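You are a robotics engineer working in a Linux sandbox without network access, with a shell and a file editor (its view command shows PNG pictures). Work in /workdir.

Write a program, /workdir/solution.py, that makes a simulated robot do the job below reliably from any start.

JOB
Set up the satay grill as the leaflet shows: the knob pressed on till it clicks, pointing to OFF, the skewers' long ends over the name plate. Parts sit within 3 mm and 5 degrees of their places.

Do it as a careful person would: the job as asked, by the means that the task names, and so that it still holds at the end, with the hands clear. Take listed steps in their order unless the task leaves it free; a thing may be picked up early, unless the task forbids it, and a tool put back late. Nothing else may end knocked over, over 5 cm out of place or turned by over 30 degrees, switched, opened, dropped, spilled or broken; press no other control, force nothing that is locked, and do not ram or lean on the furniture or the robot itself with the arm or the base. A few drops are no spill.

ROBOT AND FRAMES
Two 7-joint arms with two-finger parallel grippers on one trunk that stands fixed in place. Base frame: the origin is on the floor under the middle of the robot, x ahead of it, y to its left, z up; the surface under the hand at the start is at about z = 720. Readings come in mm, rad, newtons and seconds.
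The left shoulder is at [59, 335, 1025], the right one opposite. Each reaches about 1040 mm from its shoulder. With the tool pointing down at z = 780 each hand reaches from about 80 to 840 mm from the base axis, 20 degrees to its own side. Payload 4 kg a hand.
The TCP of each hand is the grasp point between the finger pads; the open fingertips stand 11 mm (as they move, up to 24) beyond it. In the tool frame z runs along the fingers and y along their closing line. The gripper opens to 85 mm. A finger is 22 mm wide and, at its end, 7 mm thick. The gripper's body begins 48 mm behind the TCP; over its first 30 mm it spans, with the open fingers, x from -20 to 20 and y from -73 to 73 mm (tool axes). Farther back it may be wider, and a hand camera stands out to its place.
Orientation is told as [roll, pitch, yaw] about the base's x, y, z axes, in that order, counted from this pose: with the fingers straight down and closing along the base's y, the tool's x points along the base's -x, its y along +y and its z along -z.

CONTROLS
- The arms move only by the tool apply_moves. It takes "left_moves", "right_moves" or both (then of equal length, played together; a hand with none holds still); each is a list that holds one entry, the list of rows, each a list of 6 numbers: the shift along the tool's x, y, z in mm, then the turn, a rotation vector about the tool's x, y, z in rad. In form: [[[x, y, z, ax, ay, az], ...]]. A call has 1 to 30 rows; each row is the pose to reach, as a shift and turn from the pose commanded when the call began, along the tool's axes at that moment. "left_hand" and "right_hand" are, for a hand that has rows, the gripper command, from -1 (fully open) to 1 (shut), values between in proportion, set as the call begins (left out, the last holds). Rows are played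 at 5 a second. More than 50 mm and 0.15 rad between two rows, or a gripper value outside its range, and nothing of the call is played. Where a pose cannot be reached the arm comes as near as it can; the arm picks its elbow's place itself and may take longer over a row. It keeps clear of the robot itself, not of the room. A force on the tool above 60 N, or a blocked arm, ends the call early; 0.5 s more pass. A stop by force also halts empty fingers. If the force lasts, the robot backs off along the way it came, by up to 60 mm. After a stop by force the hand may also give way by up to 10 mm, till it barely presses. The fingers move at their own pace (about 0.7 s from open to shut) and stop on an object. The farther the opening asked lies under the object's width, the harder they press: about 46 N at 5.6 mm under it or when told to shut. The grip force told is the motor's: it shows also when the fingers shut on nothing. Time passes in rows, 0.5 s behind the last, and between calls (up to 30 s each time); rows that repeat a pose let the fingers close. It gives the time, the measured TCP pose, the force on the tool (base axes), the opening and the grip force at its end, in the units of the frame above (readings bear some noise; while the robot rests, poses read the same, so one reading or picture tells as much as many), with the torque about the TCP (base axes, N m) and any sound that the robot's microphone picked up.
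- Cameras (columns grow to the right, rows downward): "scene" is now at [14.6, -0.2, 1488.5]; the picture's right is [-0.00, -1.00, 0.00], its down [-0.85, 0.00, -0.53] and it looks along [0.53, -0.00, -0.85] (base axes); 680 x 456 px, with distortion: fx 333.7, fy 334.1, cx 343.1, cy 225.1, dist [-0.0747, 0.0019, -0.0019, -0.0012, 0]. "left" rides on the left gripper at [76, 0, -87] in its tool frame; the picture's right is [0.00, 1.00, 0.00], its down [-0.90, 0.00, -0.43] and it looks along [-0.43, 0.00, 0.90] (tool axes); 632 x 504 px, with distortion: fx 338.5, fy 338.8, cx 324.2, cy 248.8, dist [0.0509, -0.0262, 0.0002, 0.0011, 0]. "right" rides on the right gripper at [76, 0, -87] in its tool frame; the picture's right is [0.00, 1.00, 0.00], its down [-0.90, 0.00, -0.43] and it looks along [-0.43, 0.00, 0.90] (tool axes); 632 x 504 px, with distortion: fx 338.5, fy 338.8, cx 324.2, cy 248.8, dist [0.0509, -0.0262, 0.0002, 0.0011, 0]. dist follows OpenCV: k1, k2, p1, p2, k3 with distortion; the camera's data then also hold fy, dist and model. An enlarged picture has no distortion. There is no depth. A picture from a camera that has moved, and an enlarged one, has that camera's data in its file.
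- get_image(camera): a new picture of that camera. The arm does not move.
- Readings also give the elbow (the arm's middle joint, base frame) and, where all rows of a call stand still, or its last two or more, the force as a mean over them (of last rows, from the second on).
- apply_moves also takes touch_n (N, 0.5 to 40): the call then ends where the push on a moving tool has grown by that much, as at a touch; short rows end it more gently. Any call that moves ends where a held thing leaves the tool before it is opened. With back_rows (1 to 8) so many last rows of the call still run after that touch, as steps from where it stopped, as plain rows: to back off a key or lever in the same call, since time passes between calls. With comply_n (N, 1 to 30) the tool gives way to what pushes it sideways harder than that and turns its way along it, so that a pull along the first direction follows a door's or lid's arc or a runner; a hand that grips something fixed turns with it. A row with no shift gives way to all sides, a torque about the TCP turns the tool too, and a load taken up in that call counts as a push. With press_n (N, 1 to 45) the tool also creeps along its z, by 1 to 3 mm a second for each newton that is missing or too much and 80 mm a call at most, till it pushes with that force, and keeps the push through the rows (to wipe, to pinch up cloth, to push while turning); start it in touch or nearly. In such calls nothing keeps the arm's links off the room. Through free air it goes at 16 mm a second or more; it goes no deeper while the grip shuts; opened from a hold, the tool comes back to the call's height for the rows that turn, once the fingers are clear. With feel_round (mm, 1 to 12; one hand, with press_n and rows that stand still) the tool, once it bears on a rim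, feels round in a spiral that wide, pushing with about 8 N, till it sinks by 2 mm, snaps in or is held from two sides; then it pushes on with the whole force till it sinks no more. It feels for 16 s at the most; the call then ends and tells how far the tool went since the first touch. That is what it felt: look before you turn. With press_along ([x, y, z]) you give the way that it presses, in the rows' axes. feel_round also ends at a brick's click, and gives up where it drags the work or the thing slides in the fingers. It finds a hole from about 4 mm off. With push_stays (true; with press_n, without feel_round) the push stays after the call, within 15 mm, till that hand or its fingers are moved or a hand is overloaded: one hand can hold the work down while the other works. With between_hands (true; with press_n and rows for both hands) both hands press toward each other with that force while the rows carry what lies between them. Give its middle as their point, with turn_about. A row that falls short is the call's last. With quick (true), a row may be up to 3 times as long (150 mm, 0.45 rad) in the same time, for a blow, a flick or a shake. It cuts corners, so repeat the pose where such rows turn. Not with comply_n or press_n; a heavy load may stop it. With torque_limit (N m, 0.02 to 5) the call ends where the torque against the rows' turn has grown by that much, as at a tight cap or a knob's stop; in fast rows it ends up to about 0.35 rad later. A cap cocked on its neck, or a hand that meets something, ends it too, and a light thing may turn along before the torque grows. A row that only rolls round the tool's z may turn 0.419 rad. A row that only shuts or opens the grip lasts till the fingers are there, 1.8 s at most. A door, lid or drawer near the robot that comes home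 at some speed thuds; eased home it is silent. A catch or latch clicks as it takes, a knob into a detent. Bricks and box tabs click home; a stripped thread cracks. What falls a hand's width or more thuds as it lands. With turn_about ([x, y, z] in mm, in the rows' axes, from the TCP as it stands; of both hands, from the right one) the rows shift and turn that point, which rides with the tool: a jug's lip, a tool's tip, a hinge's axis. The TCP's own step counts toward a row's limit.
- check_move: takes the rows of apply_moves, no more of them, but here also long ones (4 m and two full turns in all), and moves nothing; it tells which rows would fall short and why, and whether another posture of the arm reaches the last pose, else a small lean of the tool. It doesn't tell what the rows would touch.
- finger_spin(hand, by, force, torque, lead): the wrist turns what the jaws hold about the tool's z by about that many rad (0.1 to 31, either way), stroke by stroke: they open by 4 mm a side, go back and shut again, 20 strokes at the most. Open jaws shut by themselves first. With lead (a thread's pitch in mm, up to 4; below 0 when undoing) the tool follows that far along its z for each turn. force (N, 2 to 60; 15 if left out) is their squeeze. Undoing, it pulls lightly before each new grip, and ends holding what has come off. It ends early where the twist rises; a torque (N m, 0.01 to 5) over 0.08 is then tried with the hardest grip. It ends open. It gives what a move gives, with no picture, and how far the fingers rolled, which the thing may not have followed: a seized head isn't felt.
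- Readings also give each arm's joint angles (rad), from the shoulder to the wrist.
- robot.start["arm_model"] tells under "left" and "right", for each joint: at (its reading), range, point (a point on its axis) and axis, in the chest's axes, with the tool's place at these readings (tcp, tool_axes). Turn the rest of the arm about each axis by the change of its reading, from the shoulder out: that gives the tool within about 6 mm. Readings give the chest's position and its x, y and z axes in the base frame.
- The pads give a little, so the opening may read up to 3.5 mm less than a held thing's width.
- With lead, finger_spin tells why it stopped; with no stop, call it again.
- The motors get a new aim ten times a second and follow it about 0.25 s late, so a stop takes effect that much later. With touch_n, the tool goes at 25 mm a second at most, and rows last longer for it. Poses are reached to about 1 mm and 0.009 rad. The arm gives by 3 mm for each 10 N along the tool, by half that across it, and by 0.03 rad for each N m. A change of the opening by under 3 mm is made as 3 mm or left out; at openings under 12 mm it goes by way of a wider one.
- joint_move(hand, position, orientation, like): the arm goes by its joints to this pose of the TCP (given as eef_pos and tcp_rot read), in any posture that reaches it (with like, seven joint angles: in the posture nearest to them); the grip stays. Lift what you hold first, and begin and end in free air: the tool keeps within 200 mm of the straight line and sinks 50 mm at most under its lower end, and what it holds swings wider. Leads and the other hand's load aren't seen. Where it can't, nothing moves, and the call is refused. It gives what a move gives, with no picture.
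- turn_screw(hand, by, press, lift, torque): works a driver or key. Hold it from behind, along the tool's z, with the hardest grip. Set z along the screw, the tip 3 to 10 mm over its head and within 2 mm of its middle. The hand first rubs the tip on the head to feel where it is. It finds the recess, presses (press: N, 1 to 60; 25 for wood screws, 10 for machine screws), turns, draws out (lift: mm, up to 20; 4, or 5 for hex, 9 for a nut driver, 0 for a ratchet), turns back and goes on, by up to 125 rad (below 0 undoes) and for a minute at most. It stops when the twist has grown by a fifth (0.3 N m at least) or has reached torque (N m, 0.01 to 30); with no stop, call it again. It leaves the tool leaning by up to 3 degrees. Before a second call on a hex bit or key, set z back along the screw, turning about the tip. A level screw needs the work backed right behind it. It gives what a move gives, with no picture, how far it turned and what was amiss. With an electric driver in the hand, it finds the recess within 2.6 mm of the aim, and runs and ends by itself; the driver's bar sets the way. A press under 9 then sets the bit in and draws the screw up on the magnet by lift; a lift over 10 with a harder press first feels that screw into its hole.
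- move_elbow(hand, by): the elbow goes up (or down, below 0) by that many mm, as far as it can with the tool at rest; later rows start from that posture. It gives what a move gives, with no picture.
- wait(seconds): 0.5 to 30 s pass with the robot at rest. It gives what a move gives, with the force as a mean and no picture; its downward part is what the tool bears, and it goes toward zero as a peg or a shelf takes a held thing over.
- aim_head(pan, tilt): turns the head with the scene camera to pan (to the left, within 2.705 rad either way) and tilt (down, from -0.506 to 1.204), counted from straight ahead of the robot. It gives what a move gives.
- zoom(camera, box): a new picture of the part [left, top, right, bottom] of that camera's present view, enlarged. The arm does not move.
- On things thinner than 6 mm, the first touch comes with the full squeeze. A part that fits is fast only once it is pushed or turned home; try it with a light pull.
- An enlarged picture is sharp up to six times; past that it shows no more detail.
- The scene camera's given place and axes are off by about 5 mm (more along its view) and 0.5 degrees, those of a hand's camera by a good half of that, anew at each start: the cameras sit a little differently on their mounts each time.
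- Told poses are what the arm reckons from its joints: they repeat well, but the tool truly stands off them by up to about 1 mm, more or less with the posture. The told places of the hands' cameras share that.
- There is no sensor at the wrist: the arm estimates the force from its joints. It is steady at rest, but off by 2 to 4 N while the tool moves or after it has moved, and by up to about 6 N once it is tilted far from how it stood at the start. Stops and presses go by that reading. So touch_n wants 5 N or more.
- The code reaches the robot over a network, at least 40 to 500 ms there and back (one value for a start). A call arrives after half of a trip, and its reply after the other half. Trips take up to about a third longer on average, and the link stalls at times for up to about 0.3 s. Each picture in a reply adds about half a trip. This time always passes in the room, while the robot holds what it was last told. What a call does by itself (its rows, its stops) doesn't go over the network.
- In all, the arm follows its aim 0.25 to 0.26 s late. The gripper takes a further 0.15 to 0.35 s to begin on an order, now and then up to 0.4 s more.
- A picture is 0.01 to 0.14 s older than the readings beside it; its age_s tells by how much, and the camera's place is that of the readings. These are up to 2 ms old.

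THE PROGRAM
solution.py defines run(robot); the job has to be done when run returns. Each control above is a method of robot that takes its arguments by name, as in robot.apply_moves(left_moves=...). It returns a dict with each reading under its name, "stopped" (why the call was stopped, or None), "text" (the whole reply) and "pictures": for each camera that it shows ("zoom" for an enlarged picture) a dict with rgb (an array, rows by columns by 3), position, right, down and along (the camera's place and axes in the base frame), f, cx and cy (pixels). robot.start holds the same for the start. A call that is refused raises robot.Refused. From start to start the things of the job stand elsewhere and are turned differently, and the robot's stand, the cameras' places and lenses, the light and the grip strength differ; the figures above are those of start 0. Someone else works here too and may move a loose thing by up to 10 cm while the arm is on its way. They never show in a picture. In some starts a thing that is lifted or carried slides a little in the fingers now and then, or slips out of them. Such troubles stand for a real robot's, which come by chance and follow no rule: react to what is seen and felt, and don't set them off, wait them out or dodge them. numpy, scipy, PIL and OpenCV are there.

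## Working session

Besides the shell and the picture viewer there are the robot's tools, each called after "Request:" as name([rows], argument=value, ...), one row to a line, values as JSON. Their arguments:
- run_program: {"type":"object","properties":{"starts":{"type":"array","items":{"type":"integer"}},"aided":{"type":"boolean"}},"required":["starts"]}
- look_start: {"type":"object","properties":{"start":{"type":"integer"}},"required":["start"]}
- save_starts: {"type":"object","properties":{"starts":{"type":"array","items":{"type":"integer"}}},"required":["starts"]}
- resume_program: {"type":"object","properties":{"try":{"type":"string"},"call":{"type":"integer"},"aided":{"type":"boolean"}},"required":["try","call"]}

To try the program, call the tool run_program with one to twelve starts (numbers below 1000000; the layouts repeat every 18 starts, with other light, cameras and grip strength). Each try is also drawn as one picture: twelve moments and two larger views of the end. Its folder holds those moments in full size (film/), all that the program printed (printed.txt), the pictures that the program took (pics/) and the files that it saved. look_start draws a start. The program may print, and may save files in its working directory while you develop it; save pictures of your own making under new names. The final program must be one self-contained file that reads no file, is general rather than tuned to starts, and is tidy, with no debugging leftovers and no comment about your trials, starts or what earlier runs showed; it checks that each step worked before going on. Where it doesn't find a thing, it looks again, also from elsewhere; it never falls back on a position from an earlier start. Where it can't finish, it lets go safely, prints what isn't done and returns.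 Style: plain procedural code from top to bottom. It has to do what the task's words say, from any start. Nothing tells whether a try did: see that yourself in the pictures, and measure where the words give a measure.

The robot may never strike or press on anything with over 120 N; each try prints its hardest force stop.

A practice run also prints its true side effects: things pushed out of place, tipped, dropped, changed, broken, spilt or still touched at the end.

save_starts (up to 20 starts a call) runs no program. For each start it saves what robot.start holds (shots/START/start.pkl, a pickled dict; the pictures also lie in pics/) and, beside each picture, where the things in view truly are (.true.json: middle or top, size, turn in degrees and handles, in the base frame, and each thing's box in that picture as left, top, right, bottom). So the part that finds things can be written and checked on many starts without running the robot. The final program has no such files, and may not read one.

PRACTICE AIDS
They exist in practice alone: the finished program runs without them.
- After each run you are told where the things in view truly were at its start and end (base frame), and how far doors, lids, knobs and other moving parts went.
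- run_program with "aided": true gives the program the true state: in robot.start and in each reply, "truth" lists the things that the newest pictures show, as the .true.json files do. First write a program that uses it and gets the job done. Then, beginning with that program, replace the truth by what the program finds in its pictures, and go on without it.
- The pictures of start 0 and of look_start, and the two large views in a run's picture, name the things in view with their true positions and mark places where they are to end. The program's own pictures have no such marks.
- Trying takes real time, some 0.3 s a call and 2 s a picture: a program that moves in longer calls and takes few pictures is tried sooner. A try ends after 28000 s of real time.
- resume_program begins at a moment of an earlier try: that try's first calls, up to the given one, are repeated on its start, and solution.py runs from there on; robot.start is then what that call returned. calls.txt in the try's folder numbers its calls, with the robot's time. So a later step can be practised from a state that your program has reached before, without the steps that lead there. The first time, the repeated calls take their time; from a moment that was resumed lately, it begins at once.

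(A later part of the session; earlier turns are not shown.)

View /workdir/pics/m.png

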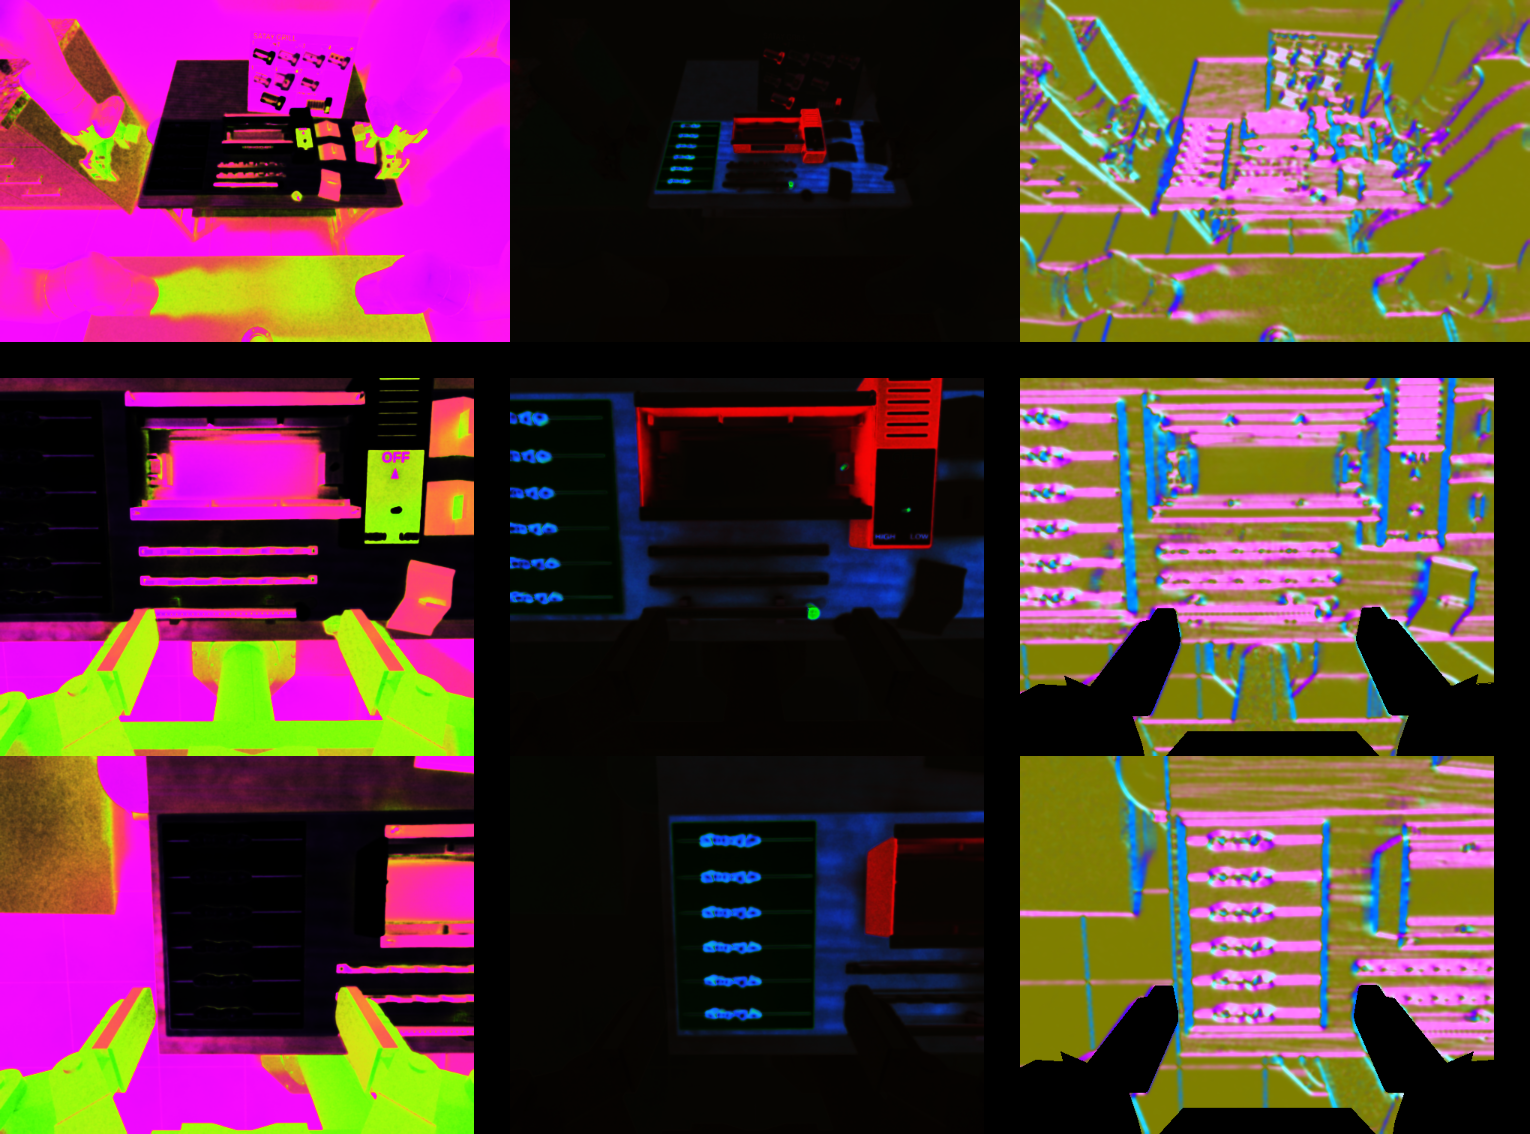

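```bash
cd /workdir; ls dev; wc -l dev/*.py; cat b_aided.sh; cat dev/p0_head.py dev/p1_solid.py dev/p2_shapes.py
```

```text
base.py
c1.py
c2.py
c3.py
f1.py
f2.py
f3.py
f4.py
fitpar.py
g1.py
g2.py
h1.py
k1.py
k2.py
k3.py
lg.py
models_p.py
old_p3_edge.py
ov.py
p0_head.py
p1_solid.py
p2_shapes.py
p3_edge.py
p4_search.py
p5_motion.py
p6_calib.py
p7_plan.py
p8_flow.py
s0.py
s1.py
show.py
state.pkl
t.py
tri.py
util.py
x_aided.py
x_debug.py
x_flow1.py
x_track.py
    49 dev/base.py
    18 dev/c1.py
    14 dev/c2.py
    19 dev/c3.py
     6 dev/f1.py
    12 dev/f2.py
    51 dev/f3.py
    41 dev/f4.py
    84 dev/fitpar.py
    39 dev/g1.py
    19 dev/g2.py
    30 dev/h1.py
    17 dev/k1.py
    23 dev/k2.py
     9 dev/k3.py
     6 dev/lg.py
    87 dev/models_p.py
   158 dev/old_p3_edge.py
     8 dev/ov.py
    60 dev/p0_head.py
   126 dev/p1_solid.py
   119 dev/p2_shapes.py
   192 dev/p3_edge.py
   149 dev/p4_search.py
   279 dev/p5_motion.py
    33 dev/p6_calib.py
    81 dev/p7_plan.py
   179 dev/p8_flow.py
    20 dev/s0.py
    14 dev/s1.py
    12 dev/show.py
    14 dev/t.py
    67 dev/tri.py
    26 dev/util.py
    42 dev/x_aided.py
    62 dev/x_debug.py
   114 dev/x_flow1.py
    29 dev/x_track.py
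  2308 total
cd /workdir; cat dev/p0_head.py dev/p1_solid.py dev/p2_shapes.py dev/p3_edge.py dev/p5_motion.py dev/p6_calib.py dev/p7_plan.py dev/p8_flow.py dev/x_debug.py dev/x_aided.py > solution.py; python3 -m py_compile solution.py
import functools
import itertools
import re

import numpy as np
import cv2
from scipy.ndimage import grey_dilation
from scipy.optimize import least_squares
from scipy.spatial.transform import Rotation


# ---------------------------------------------------------------- geometry

def turn(axis, degrees):
    axis = np.eye(3)['xyz'.index(axis)] if isinstance(axis, str) else unit(axis)
    return Rotation.from_rotvec(axis * np.radians(degrees)).as_matrix()


def unit(v):
    v = np.asarray(v, float)
    return v / np.maximum(np.linalg.norm(v, axis=-1, keepdims=True), 1e-12)


def frame(place=(0, 0, 0), axes=None):
    pose = np.eye(4)
    pose[:3, 3] = place
    if axes is not None:
        pose[:3, :3] = axes
    return pose


def inverse(pose):
    return frame(-pose[:3, :3].T @ pose[:3, 3], pose[:3, :3].T)


def carry(pose, points):
    return np.asarray(points, float) @ pose[:3, :3].T + pose[:3, 3]


def shifted(pose, by):
    return frame(pose[:3, 3] + by, pose[:3, :3])


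def nudged(pose, step):
    """The pose shifted by step[:3] and turned about its own origin by the rotation vector step[3:]."""
    return frame(pose[:3, 3] + step[:3], Rotation.from_rotvec(step[3:]).as_matrix() @ pose[:3, :3])


def difference(pose, origin):
    """The step that nudges origin into pose."""
    spin = Rotation.from_matrix(pose[:3, :3] @ origin[:3, :3].T).as_rotvec()
    return np.r_[pose[:3, 3] - origin[:3, 3], spin]


def heading(pose):
    return np.degrees(np.arctan2(pose[1, 0], pose[0, 0]))


def angle_between(a, b):
    return np.degrees(np.arccos(np.clip(unit(a) @ unit(b), -1, 1)))


# ---------------------------------------------------------------- building shapes from convex solids

def loft(rings, paint=None, hides=True, traced=True):
    """A convex solid through rings of equally many corners: its face planes and its edges with their two faces."""
    rings = np.asarray(rings, float)
    middle = rings.mean((0, 1))

    def planes_of(faces):
        centre = faces.mean(-2, keepdims=True)
        normal = unit(np.cross(faces - centre, np.roll(faces, -1, -2) - centre).sum(-2))
        normal *= np.sign((normal * (centre[..., 0, :] - middle)).sum(-1, keepdims=True))
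        return np.concatenate([normal, -(normal * centre[..., 0, :]).sum(-1, keepdims=True)], -1)

    before = np.roll(rings, 1, 1)
    sides = planes_of(np.stack([before[:-1], rings[:-1], rings[1:], before[1:]], 2))
    caps = planes_of(rings[[0, -1]])
    bands = np.concatenate([caps[:1, None] + 0 * sides[:1], sides, caps[1:, None] + 0 * sides[:1]])[..., :3]
    round_edges = np.stack([before, rings, bands[:-1], bands[1:]], 2)
    long_edges = np.stack([rings[:-1], rings[1:], bands[1:-1], np.roll(bands[1:-1], -1, 1)], 2)
    return dict(planes=np.concatenate([caps, sides.reshape(-1, 4)]), corners=rings.reshape(-1, 3),
                edges=np.concatenate([round_edges, long_edges]).reshape(-1, 4, 3), paint=paint, hides=hides, traced=traced)


def ring(outline, axis, at):
    return np.insert(np.asarray(outline, float), 'xyz'.index(axis), at, axis=1)


def prism(outline, axis, start, end, **more):
    return loft([ring(outline, axis, start), ring(outline, axis, end)], **more)


def rectangle(xs, ys, radius=0):
    """An outline, with rounded corners if a radius is given."""
    (x0, x1), (y0, y1) = sorted(xs), sorted(ys)
    centres = [(x1 - radius, y1 - radius), (x0 + radius, y1 - radius), (x0 + radius, y0 + radius), (x1 - radius, y0 + radius)]
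    angles = np.radians([0, 30, 60, 90] if radius else [0])
    return np.array([(x + radius * np.cos(a + k * np.pi / 2), y + radius * np.sin(a + k * np.pi / 2))
                     for k, (x, y) in enumerate(centres) for a in angles])


def circle(x, y, radius, n):
    angles = np.arange(n) * 2 * np.pi / n
    return np.c_[x + radius * np.cos(angles), y + radius * np.sin(angles)]


def block(xs, ys, zs, **more):
    return prism(rectangle(xs, ys), 'z', *zs, **more)


def rounded_block(xs, ys, zs, radius, **more):
    """A block whose upright and top edges are rounded."""
    rings = [ring(rectangle(xs, ys, radius), 'z', zs[0])]
    for a in np.radians([0, 30, 60, 85]):
        inset = radius * (1 - np.cos(a))
        outline = rectangle((xs[0] + inset, xs[1] - inset), (ys[0] + inset, ys[1] - inset), radius - inset)
        rings.append(ring(outline, 'z', zs[1] - radius * (1 - np.sin(a))))
    return loft(rings, **more)


def round_solid(axis, centre, profile, n, **more):
    """A solid of revolution; the profile lists (place along the axis, radius)."""
    return loft([ring(circle(*centre, radius, n), axis, at) for at, radius in profile], **more)


def mark(outline, z, paint=None):
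    """A flat printed figure or the mouth of a hole, facing up."""
    corners = ring(outline, 'z', z)
    edges = [[a, b, (0, 0, 1), (0, 0, 1)] for a, b in zip(np.roll(corners, 1, 0), corners)]
    return dict(planes=None, edges=np.array(edges, float), corners=corners, paint=paint, hides=False, traced=True)


def points_along(edges, spacing):
    """Evenly spaced points on the edges: each point's edge, its place and the length that it stands for."""
    length = np.linalg.norm(edges[:, 1] - edges[:, 0], axis=1)
    counts = np.where(length > 0.3, np.ceil(length / spacing), 0).astype(int)
    index = np.repeat(np.arange(len(edges)), counts)
    part = (np.arange(len(index)) - np.repeat(np.cumsum(counts) - counts, counts) + 0.5) / counts[index]
    return index, edges[index, 0] + part[:, None] * (edges[index, 1] - edges[index, 0]), length[index] / counts[index]


def shape(solids, spacing):
    """Solids joined into one shape, with points along those edges that can show in a picture."""
    edges = np.concatenate([s['edges'] for s in solids if s['traced']])
    owner = np.concatenate([[i] * len(s['edges']) for i, s in enumerate(solids) if s['traced']])
    index, points, length = points_along(edges, spacing)
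    keep = np.ones(len(index), bool)
    for i, solid in enumerate(solids):
        if solid['hides']:
            normals = solid['planes'][:, :3].T
            heights = points @ normals + solid['planes'][:, 3]
            flush = (np.abs(heights) < 0.02) & (np.maximum(edges[index, 2] @ normals, edges[index, 3] @ normals) > 0.98)
            outside = heights.max(1)
            keep &= (owner[index] == i) | (outside > 0.02) | ((outside > -0.05) & ~flush.any(1))
    index = index[keep]
    a, b = edges[index, 2], edges[index, 3]
    printed = np.array([s['planes'] is None for s in solids])[owner[index]]
    bodies = [s for s in solids if s['hides']]
    hull = np.concatenate([np.r_[s['corners'], points_along(s['edges'], 4 * spacing)[1]] for s in bodies])
    hull = hull[np.unique(np.round(hull / spacing), axis=0, return_index=True)[1]]
    return dict(points=points[keep], along=unit(edges[index, 1] - edges[index, 0]), faces=(a, b),
                length=length[keep], sharp=printed | ((a * b).sum(1) < 0.8), solids=solids,
                planes=np.concatenate([s['planes'] for s in bodies]).astype(np.float32),
                starts=np.cumsum([0] + [len(s['planes']) for s in bodies[:-1]]),
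                hull=hull, box=np.array([hull.min(0), hull.max(0)]), radius=np.linalg.norm(hull, axis=1).max())


def distances(model, pose, points, within=25):
    """About how far each point is from the shape (below 0: inside), up to a limit."""
    points = carry(inverse(pose), points)
    near = ((points > model['box'][0] - within) & (points < model['box'][1] + within)).all(1)
    result = np.full(len(points), float(within))
    if near.any():
        heights = points[near].astype(np.float32) @ model['planes'][:, :3].T + model['planes'][:, 3]
        result[near] = np.minimum(np.maximum.reduceat(heights, model['starts'], axis=1).min(1), within)
    return result


def clearance(model, pose, others):
    """The least gap between a shape and some others, each given with its pose."""
    points = carry(pose, model['hull'])
    gap = 25
    for other, where in others:
        gap = min(gap, distances(other, where, points).min(), distances(model, pose, carry(where, other['hull'])).min())
    return gap


# ---------------------------------------------------------------- the kit, in mm
# Grill frame: the middle of the firebox, on the board; x from the name plate to the back, y away from the console.
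# Part frames: x along the part's grip, z up as the part is fitted.

WALL = -516


def grill_shape():
    solids = [rounded_block((-104.5, 104.5), (-210.8, -133.5), (13.5, 80), 4.4, paint='red'),
              mark(rectangle((-99.5, 10), (-205.9, -138.3)), 80.1, paint='black'),
              mark([(-23.2, -176.6), (-11.2, -172.2), (-23.2, -167.8)], 80.2),
              round_solid('z', (-60, -172.2), [(80, 3), (90, 3), (92, 2)], 12),
              round_solid('z', (0, -115), [(36, 4), (45, 4), (48, 2.5)], 12),
              block((-55, 55), (-130, 130), (12, 20))]
    solids += [mark(rectangle((x, x + 3.9), (-195.9, -148.2)), 80.1) for x in 22.1 + 14.05 * np.arange(6)]
    for s in (-1, 1):
        solids += [block((-55, 55), (s * 130, s * 133), (12, 85)),
                   block((s * 55, s * 58), (-133, 133), (12, 82.5)),
                   block((s * 55, s * 69), (-133, 133), (82.5, 85), paint='steel'),
                   block((s * 43, s * 55), (-130, 130), (55.3, 58)),
                   prism([(s * 130, 20), (s * 100, 20), (s * 100, 28.5), (s * 104.2, 36), (s * 130, 36)], 'x', -20, 20),
                   block((s * 40.5, s * 46), (-100, 100), (20, 28), traced=False),
                   block((s * 9, s * 14), (110, 122), (36, 55), traced=False)]
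        solids += [prism([(y - 3, 58), (y + 3, 58), (y + 3, 62), (y, 68), (y - 3, 62)], 'x', s * 44, s * 55)
                   for y in (-126, -42, 42, 126)]
        solids += [round_solid('z', (s * 62, y), [(85, 2.5), (96, 2.5), (98, 1.5)], 12) for y in (-124.1, 124.1)]
    return shape(solids, 3)


def bench_shape():
    """What the hands keep off: board, table, platter, burner rests, the wall beside them and the leaflet behind."""
    solids = [block((-215, 115), (-466, 414), (-15, 0)),
              block((-255, 470), (WALL, 480), (-60, -15)),
              block((-205, 105), (200, 410), (0, 4)),
              block((-500, 500), (-600, WALL), (-60, 900)),
              prism([(118, -15), (230, 300), (400, 300), (400, -15)], 'y', WALL, 130)]
    solids += [block((-196 + s * 9, -196 + s * 18), (y - 6, y + 6), (0, 23)) for s in (-1, 1) for y in (-36, 104)]
    return shape(solids, 6)


def liner_shape():
    solids = [loft([ring(rectangle((-98, 98), (-38, 38), 5.8), 'z', 0), ring(rectangle((-99.1, 99.1), (-39.1, 39.1), 5.8), 'z', 10.1)], hides=False),
              rounded_block((-39.4, 39.4), (-5.9, 5.9), (1.5, 17.8), 1, paint='steel'),
              block((-96, 96), (-36, 36), (0.2, 1.5), paint='steel', traced=False)]
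    for s in (-1, 1):
        solids += [block((-94, 94), (s * 37, s * 37.8), (0.2, 9.5), traced=False),
                   block((s * 97, s * 97.8), (-34, 34), (0.2, 9.5), traced=False)]
    return shape(solids, 2)


def burner_shape():
    solids = [round_solid('x', (0, 0), [(-123.3, 8), (113, 8)], 24, paint='steel'),
              round_solid('z', (115, 0), [(-13.9, 9.45), (6.5, 9.45), (7.5, 9), (8, 8)], 24, paint='brass')]
    solids += [mark(circle(x, 0, 1.3, 6), 8.1) for x in 95.1 - 7.51 * np.arange(27)]
    return shape(solids, 2)


def tent_shape():
    solids = [rounded_block((-16, 16), (-3, 3), (15, 32), 1, paint='steel')]
    for s in (-1, 1):
        solids += [block((-38.1, 38.1), (s * 42, s * 54.1), (0, 2.1), paint='steel'),
                   prism([(0, 14.7), (s * 42, 0), (s * 42, 2.1), (0, 16.8)], 'x', -38.1, 38.1, paint='steel')]
    return shape(solids, 2)


def rail_shape():
    solids = [block((-117, 117), (-5, 5), (0, 16), paint='steel')]
    solids += [prism([(x - 16.9, 16), (x + 16.9, 16), (x + 9.1, 26), (x - 9.1, 26)], 'y', -3, 3, paint='steel') for x in range(-76, 77, 38)]
    for s in (-1, 1):
        solids += [block((s * 117, s * 131), (-6.45, 6.45), (0, 7.7)),
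                   mark(circle(s * 124.1, 0, 3.15, 14), 7.75),
                   prism([(s * 97.2, 16), (s * 117, 16), (s * 117, 26), (s * 105, 26)], 'y', -3, 3, paint='steel')]
    return shape(solids, 2)


def knob_shape():
    return shape([round_solid('z', (0, 0), [(0, 18), (13, 18)], 32, paint='black'),
                  rounded_block((-17.5, 17.5), (-5.95, 5.95), (12, 28), 2, paint='black'),
                  mark([(1.8, -3.9), (16.5, 0), (1.8, 3.9)], 28.4, paint='white')], 1)


def skewer_shape():
    """The origin is the middle of the meat; the long end points along x."""
    return shape([round_solid('x', (0, 0), [(-76.5, 0.3), (-67, 1.75), (115.2, 1.75)], 12, paint='bamboo'),
                  round_solid('x', (0, 0), [(-43, 4), (-38, 8.5), (32, 8.5), (43, 3)], 12, paint='meat', traced=False)], 2)


def fingertip(opening):
    """How far the fingertips stand beyond the TCP."""
    return np.sqrt(57.15 ** 2 - (opening / 2 - 5.8) ** 2) - 32.4


@functools.lru_cache(maxsize=None)
def hand_shape(opening):
    """The gripper with its linkage, camera and wrist, in the tool frame."""
    tip, y = fingertip(opening), opening / 2
    swing = np.arcsin(36.7 / 57.15) - np.arcsin((y - 5.8) / 57.15)
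    knuckle = np.array([30.6, -82.8]) + 31.8 * np.array([np.cos(swing - 0.13), np.sin(swing - 0.13)])
    joint = np.array([y + 25.7, tip - 51.2])
    out = 7 * unit((joint - knuckle)[::-1] * (1, -1))
    link = [joint + out, joint + (0, 7), (y, tip - 46), (12, -83), (31, -92), knuckle - (0, 7), knuckle + (6, -3), knuckle + out]
    link = cv2.convexHull(np.array(link, np.float32))[:, 0]
    solids = [prism([(-20, -48), (20, -48), (40, -80), (-40, -80)], 'x', -15, 15, traced=False),
              block((-38, 38), (-43, 43), (-140, -80), traced=False),
              block((62, 94), (-16, 16), (-120, -80), traced=False),
              block((0, 90), (-48, 48), (-195, -155), traced=False),
              round_solid('z', (0, 0), [(-340, 47), (-140, 47)], 8, traced=False)]
    for s in (-1, 1):
        solids += [prism(rectangle((-10.7, 10.7), (tip - 39.7, tip), 4), 'y', s * y, s * (y + 6.75)),
                   prism([(s * (y + 6.8), tip - 6), (s * (y + 12.5), tip - 8), (s * (y + 14.5), tip - 44), (s * (y + 6.8), tip - 44)], 'x', -7.5, 7.5, traced=False),
                   prism(link * (s, 1), 'x', -13, 13, traced=False),
                   prism([(s * (y + 1), tip - 52), (s * (y + 14), tip - 47), (s * 19, -76), (s * 6, -80)], 'x', -19.5, 19.5, traced=False)]
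    return shape(solids, 1.5)


SHAPES = dict(grill=grill_shape(), bench=bench_shape(), liner=liner_shape(), burner=burner_shape(), tent=tent_shape(),
              rail=rail_shape(), knob=knob_shape(), skewer=skewer_shape())
```

```bash
cd /workdir; cat dev/p3_edge.py dev/p4_search.py
```

```text
# ---------------------------------------------------------------- pictures and edges

RANDOM = np.random.default_rng(0)


def make_view(picture, mount=None):
    """A picture freed of distortion, with its camera; mount is the camera's true pose as seen from its told pose."""
    told = frame(picture['position'], np.column_stack([picture['right'], picture['down'], picture['along']]))
    told[:3, :3] = Rotation.from_matrix(told[:3, :3]).as_matrix()
    rgb = np.asarray(picture['rgb'], np.float32)
    lens = np.array([[picture['f'], 0, picture['cx']], [0, picture.get('fy', picture['f']), picture['cy']], [0, 0, 1]])
    if np.any(picture.get('dist')):
        bent, dist, size = lens, np.array(picture['dist'], float), rgb.shape[1::-1]
        lens = cv2.getOptimalNewCameraMatrix(bent, dist, size, 0)[0]
        maps = cv2.initUndistortRectifyMap(bent, dist, None, lens, size, cv2.CV_32FC1)
        rgb = cv2.remap(rgb, *maps, cv2.INTER_LANCZOS4, borderMode=cv2.BORDER_REPLICATE).clip(0, 255)
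    red, green, blue = cv2.split(np.log(cv2.GaussianBlur(rgb, (0, 0), 0.6) + 24))
    tones = cv2.merge([(red + green + blue) / 3, 1.2 * (red - blue), 1.2 * (red + blue) - 2.4 * green])
    tones[..., 1:] = cv2.GaussianBlur(tones[..., 1:], (0, 0), 0.6)
    grey = np.abs(tones[..., 1:]).max(-1) < 0.22
    if grey.mean() > 0.01:
        tones[..., 1:] -= np.median(tones[grey, 1:], axis=0)
    return dict(told=told, pose=told if mount is None else told @ mount, lens=lens, rgb=rgb, tones=tones, blockers=[])


def project(view, points):
    """Pixels and depths of points."""
    seen = carry(inverse(view['pose']), points) @ view['lens'].T
    return seen[..., :2] / np.maximum(seen[..., 2:], 1), seen[..., 2]


def in_picture(view, pixels, depth, margin=3):
    height, width = view['rgb'].shape[:2]
    return (depth > 20) & (pixels > margin).all(-1) & (pixels < (width - 1 - margin, height - 1 - margin)).all(-1)


def hidden_by(model, pose, eye, points, slack=0.4):
    """Which points the shape hides from the eye."""
    back = inverse(pose)
    eye, points = carry(back, eye), carry(back, points)
    rays = eye - points
    length = np.linalg.norm(rays, axis=1)
    rays /= length[:, None]
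    hidden = np.zeros(len(points), bool)
    near = np.linalg.norm(np.cross(points, rays), axis=1) < model['radius']
    if near.any():
        normals = model['planes'][:, :3].T
        gap = points[near].astype(np.float32) @ normals + model['planes'][:, 3] + 0.05
        rate = rays[near].astype(np.float32) @ normals
        rate[rate == 0] = 1e-9
        cut = -gap / rate
        enter = np.maximum.reduceat(np.where(rate < 0, cut, -1e9), model['starts'], axis=1)
        leave = np.minimum.reduceat(np.where(rate > 0, cut, 1e9), model['starts'], axis=1)
        hidden[near] = (np.maximum(enter, slack) < np.minimum(leave, length[near, None] - 30)).any(1)
    return hidden


def outline_points(view, model, pose, others=()):
    """The shape's edge points that show in the view."""
    eye = view['pose'][:3, 3]
    sight = unit(carry(inverse(pose), eye) - model['points'])
    a, b = [(sight * face).sum(1) for face in model['faces']]
    shows = (a * b < 0) | (model['sharp'] & (np.minimum(a, b) > 0))
    shows &= np.abs((sight * model['along']).sum(1)) < 0.97
    index = np.flatnonzero(shows)
    points = carry(pose, model['points'][index])
    index = index[in_picture(view, *project(view, points))]
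    for blocker, where in [(model, pose), *view['blockers'], *others]:
        if len(index):
            index = index[~hidden_by(blocker, where, eye, carry(pose, model['points'][index]))]
    return index


def pixel_frames(view, model, pose, index):
    """For edge points: place, pixel, and the edge's direction and normal in the picture."""
    points = carry(pose, model['points'][index])
    pixels = project(view, points)[0]
    along = unit(project(view, points + 0.1 * model['along'][index] @ pose[:3, :3].T)[0] - pixels)
    return points, pixels, along, along[:, ::-1] * (1, -1)


def shares(lengths, along):
    """Weights for edge points by which the few edges across a long part count as much as the many along it."""
    common = ((along @ ((along.T * lengths) @ along)) * along).sum(1) / lengths.sum()
    weights = lengths / (common + 0.06)
    return weights * lengths.sum() / weights.sum()


def sample(image, pixels):
    pixels = pixels.astype(np.float32)
    flat = pixels.reshape(len(pixels), -1, 2)
    values = cv2.remap(image, flat[..., 0], flat[..., 1], cv2.INTER_LINEAR, borderMode=cv2.BORDER_REPLICATE)
    return values.reshape(pixels.shape[:-1] + image.shape[2:])


def edge_peaks(view, pixels, along, normal, reach):
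    """The picture's edges that run along a model edge, at half-pixel steps across it: offsets, trust and strength."""
    offsets = np.arange(-2 * int(np.ceil(reach)) - 3, 2 * int(np.ceil(reach)) + 4) / 2
    line = pixels[:, None] + offsets[:, None] * normal[:, None]
    strips = [sample(view['tones'], line + k * along[:, None]) for k in (-1.5, 0, 1.5)]
    mean = sum(strips) / 3
    across = np.linalg.norm(mean[:, 4:] - mean[:, :-4], axis=-1) / 2
    lengthwise = np.linalg.norm(strips[2] - strips[0], axis=-1)[:, 3:-3] / 3
    before, middle, after = across[:, :-2], across[:, 1:-1], across[:, 2:]
    clean = np.maximum(middle - 1.2 * lengthwise, 0) * (middle >= before) * (middle > after)
    fine = np.clip(0.25 * (before - after) / np.minimum(before - 2 * middle + after, -1e-6), -0.3, 0.3)
    return offsets[3:-3] + fine, clean ** 2 / (clean ** 2 + 0.025 ** 2), middle


def nearest_edges(view, pixels, along, normal, reach):
    """For each point the offset of the likeliest edge within reach, and the trust in it."""
    offsets, trust, strength = edge_peaks(view, pixels, along, normal, reach)
    best = np.arange(len(pixels)), (trust * (0.15 + strength) ** 0.5 * np.exp(-(offsets / reach) ** 2)).argmax(1)
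    return offsets[best], trust[best]


def edge_slopes(view, pose, points, normal):
    """How many pixels the points move across their edges as the pose is nudged."""
    pixels = project(view, points)[0]
    slopes = np.stack([((project(view, points + 0.05 * e)[0] - pixels) * normal).sum(1) / 0.05 for e in np.eye(3)], 1)
    return np.c_[slopes, np.cross(points - pose[:3, 3], slopes)]


def doubt_axes(pose, doubt):
    """The nudges that stand for a doubt given in mm and degrees along the pose's own axes."""
    return np.kron(np.eye(2), pose[:3, :3]) * np.r_[doubt[:3], np.radians(doubt[3:])]


def sweep(views, model, pose, doubt, others=()):
    """The pose within the doubt whose edges meet most of the pictures' edges."""
    axes, rows, peaks, lengths = doubt_axes(pose, doubt), [], [], []
    for view in views:
        index = outline_points(view, model, pose, others)
        index = index[::1 + len(index) // 400]
        if len(index) > 3:
            points, pixels, along, normal = pixel_frames(view, model, pose, index)
            rows.append(edge_slopes(view, pose, points, normal) @ axes)
            peaks.append(edge_peaks(view, pixels, along, normal, 32)[1])
            lengths.append(shares(model['length'][index], along))
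    if not rows:
        return pose
    rows, peaks, lengths = map(np.concatenate, (rows, peaks, lengths))
    scale, tries = np.linalg.norm(rows, axis=1).mean(), np.zeros((1, 6))
    for spread in (1.2, 0.5, 0.2, 0.08):
        tries = np.r_[tries, tries[RANDOM.integers(len(tries), size=2000)] + spread * RANDOM.normal(size=(2000, 6))]
        width = np.clip(0.5 * spread * scale, 1.2, 4)
        wide = grey_dilation(peaks, structure=-(np.arange(-8, 9)[None] / 2 / width) ** 2)
        cells = np.clip(np.rint(2 * tries @ rows.T).astype(int) + 64, 0, 128)
        merit = wide[np.arange(len(rows)), cells] @ lengths / max(lengths.sum(), 100) - 0.006 * (tries ** 2).sum(1)
        tries = tries[np.argsort(-merit)[:60]]
    return nudged(pose, axes @ tries[0])


def refine(views, model, pose, doubt, others=(), expected=None):
    """Pull a nearly right pose onto the pictures' edges; the doubt ties it to the expected one."""
    expected = pose if expected is None else expected
    axes = doubt_axes(expected, doubt)
    tie = np.linalg.inv(axes @ axes.T)
    shown = [outline_points(view, model, pose, others) for view in views]
    for reach in (3, 2.5, 2, 1.5, 1.2, 1.2):
        stiffness, pull = tie.copy(), tie @ difference(expected, pose)
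        for view, index in zip(views, shown):
            if len(index) > 3:
                points, pixels, along, normal = pixel_frames(view, model, pose, index)
                rows = edge_slopes(view, pose, points, normal)
                miss, trust = nearest_edges(view, pixels, along, normal, reach)
                share = model['length'][index] / max(model['length'][index].sum(), 100)
                weight = 200 * share * trust / (1 + (2 * miss / reach) ** 2) ** 2
                stiffness += rows.T @ (rows * weight[:, None])
                pull += rows.T @ (weight * miss)
        pose = nudged(pose, np.linalg.solve(stiffness, pull))
    return pose


def align(views, model, pose, doubt, others=()):
    """Fit a pose that is known within the doubt to the pictures."""
    return refine(views, model, sweep(views, model, pose, doubt, others), doubt, others, pose)


def agreement(views, model, pose, others=()):
    """The share of the shape's visible edges that the pictures bear out, and their length in mm."""
    found = total = 0
    for view in views:
        index = outline_points(view, model, pose, others)
        if len(index) > 3:
            _, pixels, along, normal = pixel_frames(view, model, pose, index)
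            miss, trust = nearest_edges(view, pixels, along, normal, 2)
            found += shares(model['length'][index], along) @ (trust * np.exp(-(miss / 1.1) ** 2))
            total += model['length'][index].sum()
    return found / max(total, 1), total


# ---------------------------------------------------------------- searching pictures for things

# The middle and the spread of each paint, as brightness, red against blue, and purple against green.
PAINTS = dict(steel=((4.95, 0.03, 0), (1.1, 0.22, 0.2)), black=((3.8, 0, 0), (0.75, 0.22, 0.2)), white=((5.5, 0, 0), (0.7, 0.3, 0.25)),
              brass=((5.0, 1.3, -0.55), (0.8, 0.6, 0.4)), red=((4.7, 1.2, 0.65), (0.8, 0.65, 0.45)),
              meat=((5.1, 0.9, -0.18), (0.65, 0.3, 0.25)), bamboo=((5.3, 0.35, -0.35), (0.6, 0.28, 0.25)))


@functools.lru_cache(maxsize=None)
def cues(kind):
    """What shows of a shape from above: pairs of points along its edges, and each paint's points with their weight."""
    model, choice = SHAPES[kind], np.random.default_rng(1).choice
    above = dict(pose=frame((0, 0, 500), turn('x', 180)), lens=np.array([[1, 0, 9], [0, 1, 9], [0, 0, 1]]), rgb=np.zeros((19, 19)), blockers=[])
    index = outline_points(above, model, np.eye(4))
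    weights = np.cumsum(shares(model['length'][index], unit(model['along'][index, :2])))
    index = index[np.searchsorted(weights, (np.arange(72) + 0.5) / 72 * weights[-1])]
    solids = sorted((s for s in model['solids'] if s['paint']), key=lambda s: s['corners'][:, 2].max())
    labels = np.zeros((1000, 1000), np.uint8)
    for k, solid in enumerate(solids):
        cv2.fillConvexPoly(labels, cv2.convexHull(np.rint(2 * solid['corners'][:, :2] + 500).astype(np.int32)), k + 1)
    heights, paints = np.array([0] + [s['corners'][:, 2].mean() for s in solids]), {}
    for paint in sorted({s['paint'] for s in solids}):
        area = np.isin(labels, [k + 1 for k, s in enumerate(solids) if s['paint'] == paint]).astype(np.uint8)
        rows, columns = np.nonzero(cv2.erode(area, np.ones((4, 4), np.uint8)))
        some = choice(len(rows), 8 + int(len(rows) ** 0.3))
        paints[paint] = np.c_[columns[some] / 2 - 250, rows[some] / 2 - 250, heights[labels[rows[some], columns[some]]]], len(rows) ** 0.25
    return (model['points'][index], model['points'][index] + 0.5 * model['along'][index]), paints


def open_area(view, others):
    """1 for the pixels that neither the hand nor one of the other things covers."""
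    mask = np.ones(view['rgb'].shape[:2], np.float32)
    for model, pose in [*view['blockers'], *others]:
        for solid in model['solids']:
            pixels, depth = project(view, carry(pose, solid['corners']))
            if depth.min() > 10:
                cv2.fillConvexPoly(mask, cv2.convexHull(np.rint(pixels).astype(np.int32)), 0)
    return mask


def paint_map(view, paint):
    middle, spread = np.float32(PAINTS[paint])
    return 1 / (1 + (((view['tones'] - middle) / spread) ** 2).sum(-1) ** 2)


def edge_map(view, blur):
    """The picture's edges as blurred vectors of their doubled direction, at most 1 long."""
    across, down = [cv2.Sobel(view['tones'], cv2.CV_32F, dx, 1 - dx) / 8 for dx in (1, 0)]
    field = cv2.merge([(down ** 2 - across ** 2).sum(-1), -2 * (across * down).sum(-1)])
    field = cv2.GaussianBlur(field / (np.linalg.norm(field, axis=-1, keepdims=True) + 0.04 ** 2), (0, 0), blur) * np.hypot(1, 0.7 * blur)
    return field / np.maximum(np.linalg.norm(field, axis=-1, keepdims=True), 1)


def lookup(view, image, poses, points):
    """For points of a shape in many poses: their pixels, and the image's values there (0 outside)."""
    camera = (view['lens'] @ inverse(view['pose'])[:3] @ poses).astype(np.float32)
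    seen = camera[..., :3] @ points.T.astype(np.float32) + camera[..., 3:]
    columns, rows = [seen[:, k] / np.maximum(seen[:, 2], 1) for k in (0, 1)]
    return columns + 1j * rows, None if image is None else cv2.remap(image, columns, rows, cv2.INTER_LINEAR)


def paint_shares(views, masks, kind, poses):
    """For many poses: how well the pictures show the shape's paints where they should be."""
    total = weights = 0
    for paint, (points, weight) in cues(kind)[1].items():
        sums = 0
        for view, mask in zip(views, masks):
            image = cv2.merge([paint_map(view, paint) * mask, mask])
            sums += np.concatenate([lookup(view, image, poses[k:k + 8000], points)[1].mean(1) for k in range(0, len(poses), 8000)])
        total, weights = total + weight * (sums[:, 0] + 0.05) / np.maximum(sums[:, 1] + 0.1, 0.6), weights + weight
    return total / weights


def merits(views, masks, kind, poses, blur):
    """For many poses: how well edges and paints fit the pictures; the blur is in mm."""
    found = seen = 0
    for view, mask in zip(views, masks):
        scale = view['lens'][0, 0] / np.linalg.norm(poses[:, :3, 3] - view['pose'][:3, 3], axis=1).mean()
        image = np.dstack([edge_map(view, max(blur * scale, 0.7)) * mask[..., None], mask])
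        (pixels, values), (beside, _) = [lookup(view, each, poses, points) for each, points in zip((image, None), cues(kind)[0])]
        doubled = (beside - pixels) ** 2
        found += (np.maximum(values[..., 0] * doubled.real + values[..., 1] * doubled.imag, 0) / (np.abs(doubled) + 1e-9)).mean(1)
        seen += values[..., 2].mean(1)
    return (0.2 + found / np.maximum(seen, 0.6)) * paint_shares(views, masks, kind, poses)


def distinct(kind, poses, scores, count):
    """The best poses, leaving out those much like a better one."""
    kept, order = [], np.argsort(-scores)
    fold = 2 if kind in SYMMETRIC else 1
    headings = np.exp(1j * fold * np.arctan2(poses[:, 1, 0], poses[:, 0, 0]))
    while len(order) and len(kept) < count:
        kept.append(order[0])
        apart = np.linalg.norm(poses[order, :2, 3] - poses[order[0], :2, 3], axis=1) > 15
        order = order[apart | (np.abs(headings[order] - headings[order[0]]) > 0.6)]
    return poses[kept]


def anneal(views, masks, kind, poses, spread):
    """Improve each pose by ever smaller random steps (mm, degrees) about the shape's middle; also gives their merits."""
    middle = frame(SHAPES[kind]['box'].mean(0))
    for size in (1, 0.8, 0.6, 0.4, 0.25, 0.15):
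        steps = size * RANDOM.normal(size=(len(poses), 160, 6)) * spread
        steps[:, 0] = 0
        tries = np.repeat(poses @ middle, 160, axis=0)
        tries[:, :3, 3] += steps[..., :3].reshape(-1, 3)
        tries[:, :3, :3] = Rotation.from_rotvec(np.radians(steps[..., 3:].reshape(-1, 3))).as_matrix() @ tries[:, :3, :3]
        tries = tries @ inverse(middle)
        scores = merits(views, masks, kind, tries, 2.5 * size).reshape(len(poses), -1)
        poses = tries.reshape(len(poses), -1, 4, 4)[np.arange(len(poses)), scores.argmax(1)]
    return poses, scores.max(1)


def likeness(views, kind, pose, others):
    """How surely the pictures show the shape in this pose, from 0 to 1."""
    edges, length = agreement(views, SHAPES[kind], pose, others)
    paint = paint_shares(views, [open_area(view, ()) for view in views], kind, pose[None])[0]
    return edges * paint * min(1, length / 80)


def search(views, kind, places, others, covered, count=1):
    """Fits of the shape, lying level at any of the places or tilted near them, as (likeness, pose), the best first.
    The other things may hide it; the pixels of the covered ones are left out."""
    model, masks = SHAPES[kind], [open_area(view, covered) for view in views]
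    yaws = np.arange(0, 180 if kind in SYMMETRIC else 360, min(30, 600 / model['radius']))
    poses = np.tile([frame(axes=turn('z', yaw)) for yaw in yaws], (len(places), 1, 1))
    poses[:, :3, 3] = np.repeat(places, len(yaws), axis=0)
    poses = poses[np.argsort(-paint_shares(views, masks, kind, poses))[:12000]]
    poses = distinct(kind, poses, merits(views, masks, kind, poses, 3), 12 + 4 * count)
    swing = 250 / model['radius']
    level = distinct(kind, *anneal(views, masks, kind, poses, (3, 3, 0, 0, 0, swing)), 1 + 2 * count)
    tilted = distinct(kind, *anneal(views, masks, kind, level, (4, 4, 4, 3 + swing, 3 + swing, swing)), count)
    fits = []
    for poses, doubt, handicap in ((level, LEVEL, 0), (tilted, TILTED, 0.06)):
        for pose in poses:
            pose = align(views, model, pose, doubt, others)
            fits.append((likeness(views, kind, pose, others) - handicap, pose))
    result = []
    for score, pose in sorted(fits, key=lambda fit: -fit[0]):
        if clearance(model, pose, [(model, better) for _, better in result]) > -1 and all(np.linalg.norm(pose[:3, 3] - better[:3, 3]) > 12 for _, better in result):
            result.append((score, pose))
    return result[:count]


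SYMMETRIC = ('liner', 'tent', 'rail')
LEVEL = (2, 2, 0.7, 0.3, 0.3, 1.5)
TILTED = (2, 2, 2.5, 3, 3, 2)
```

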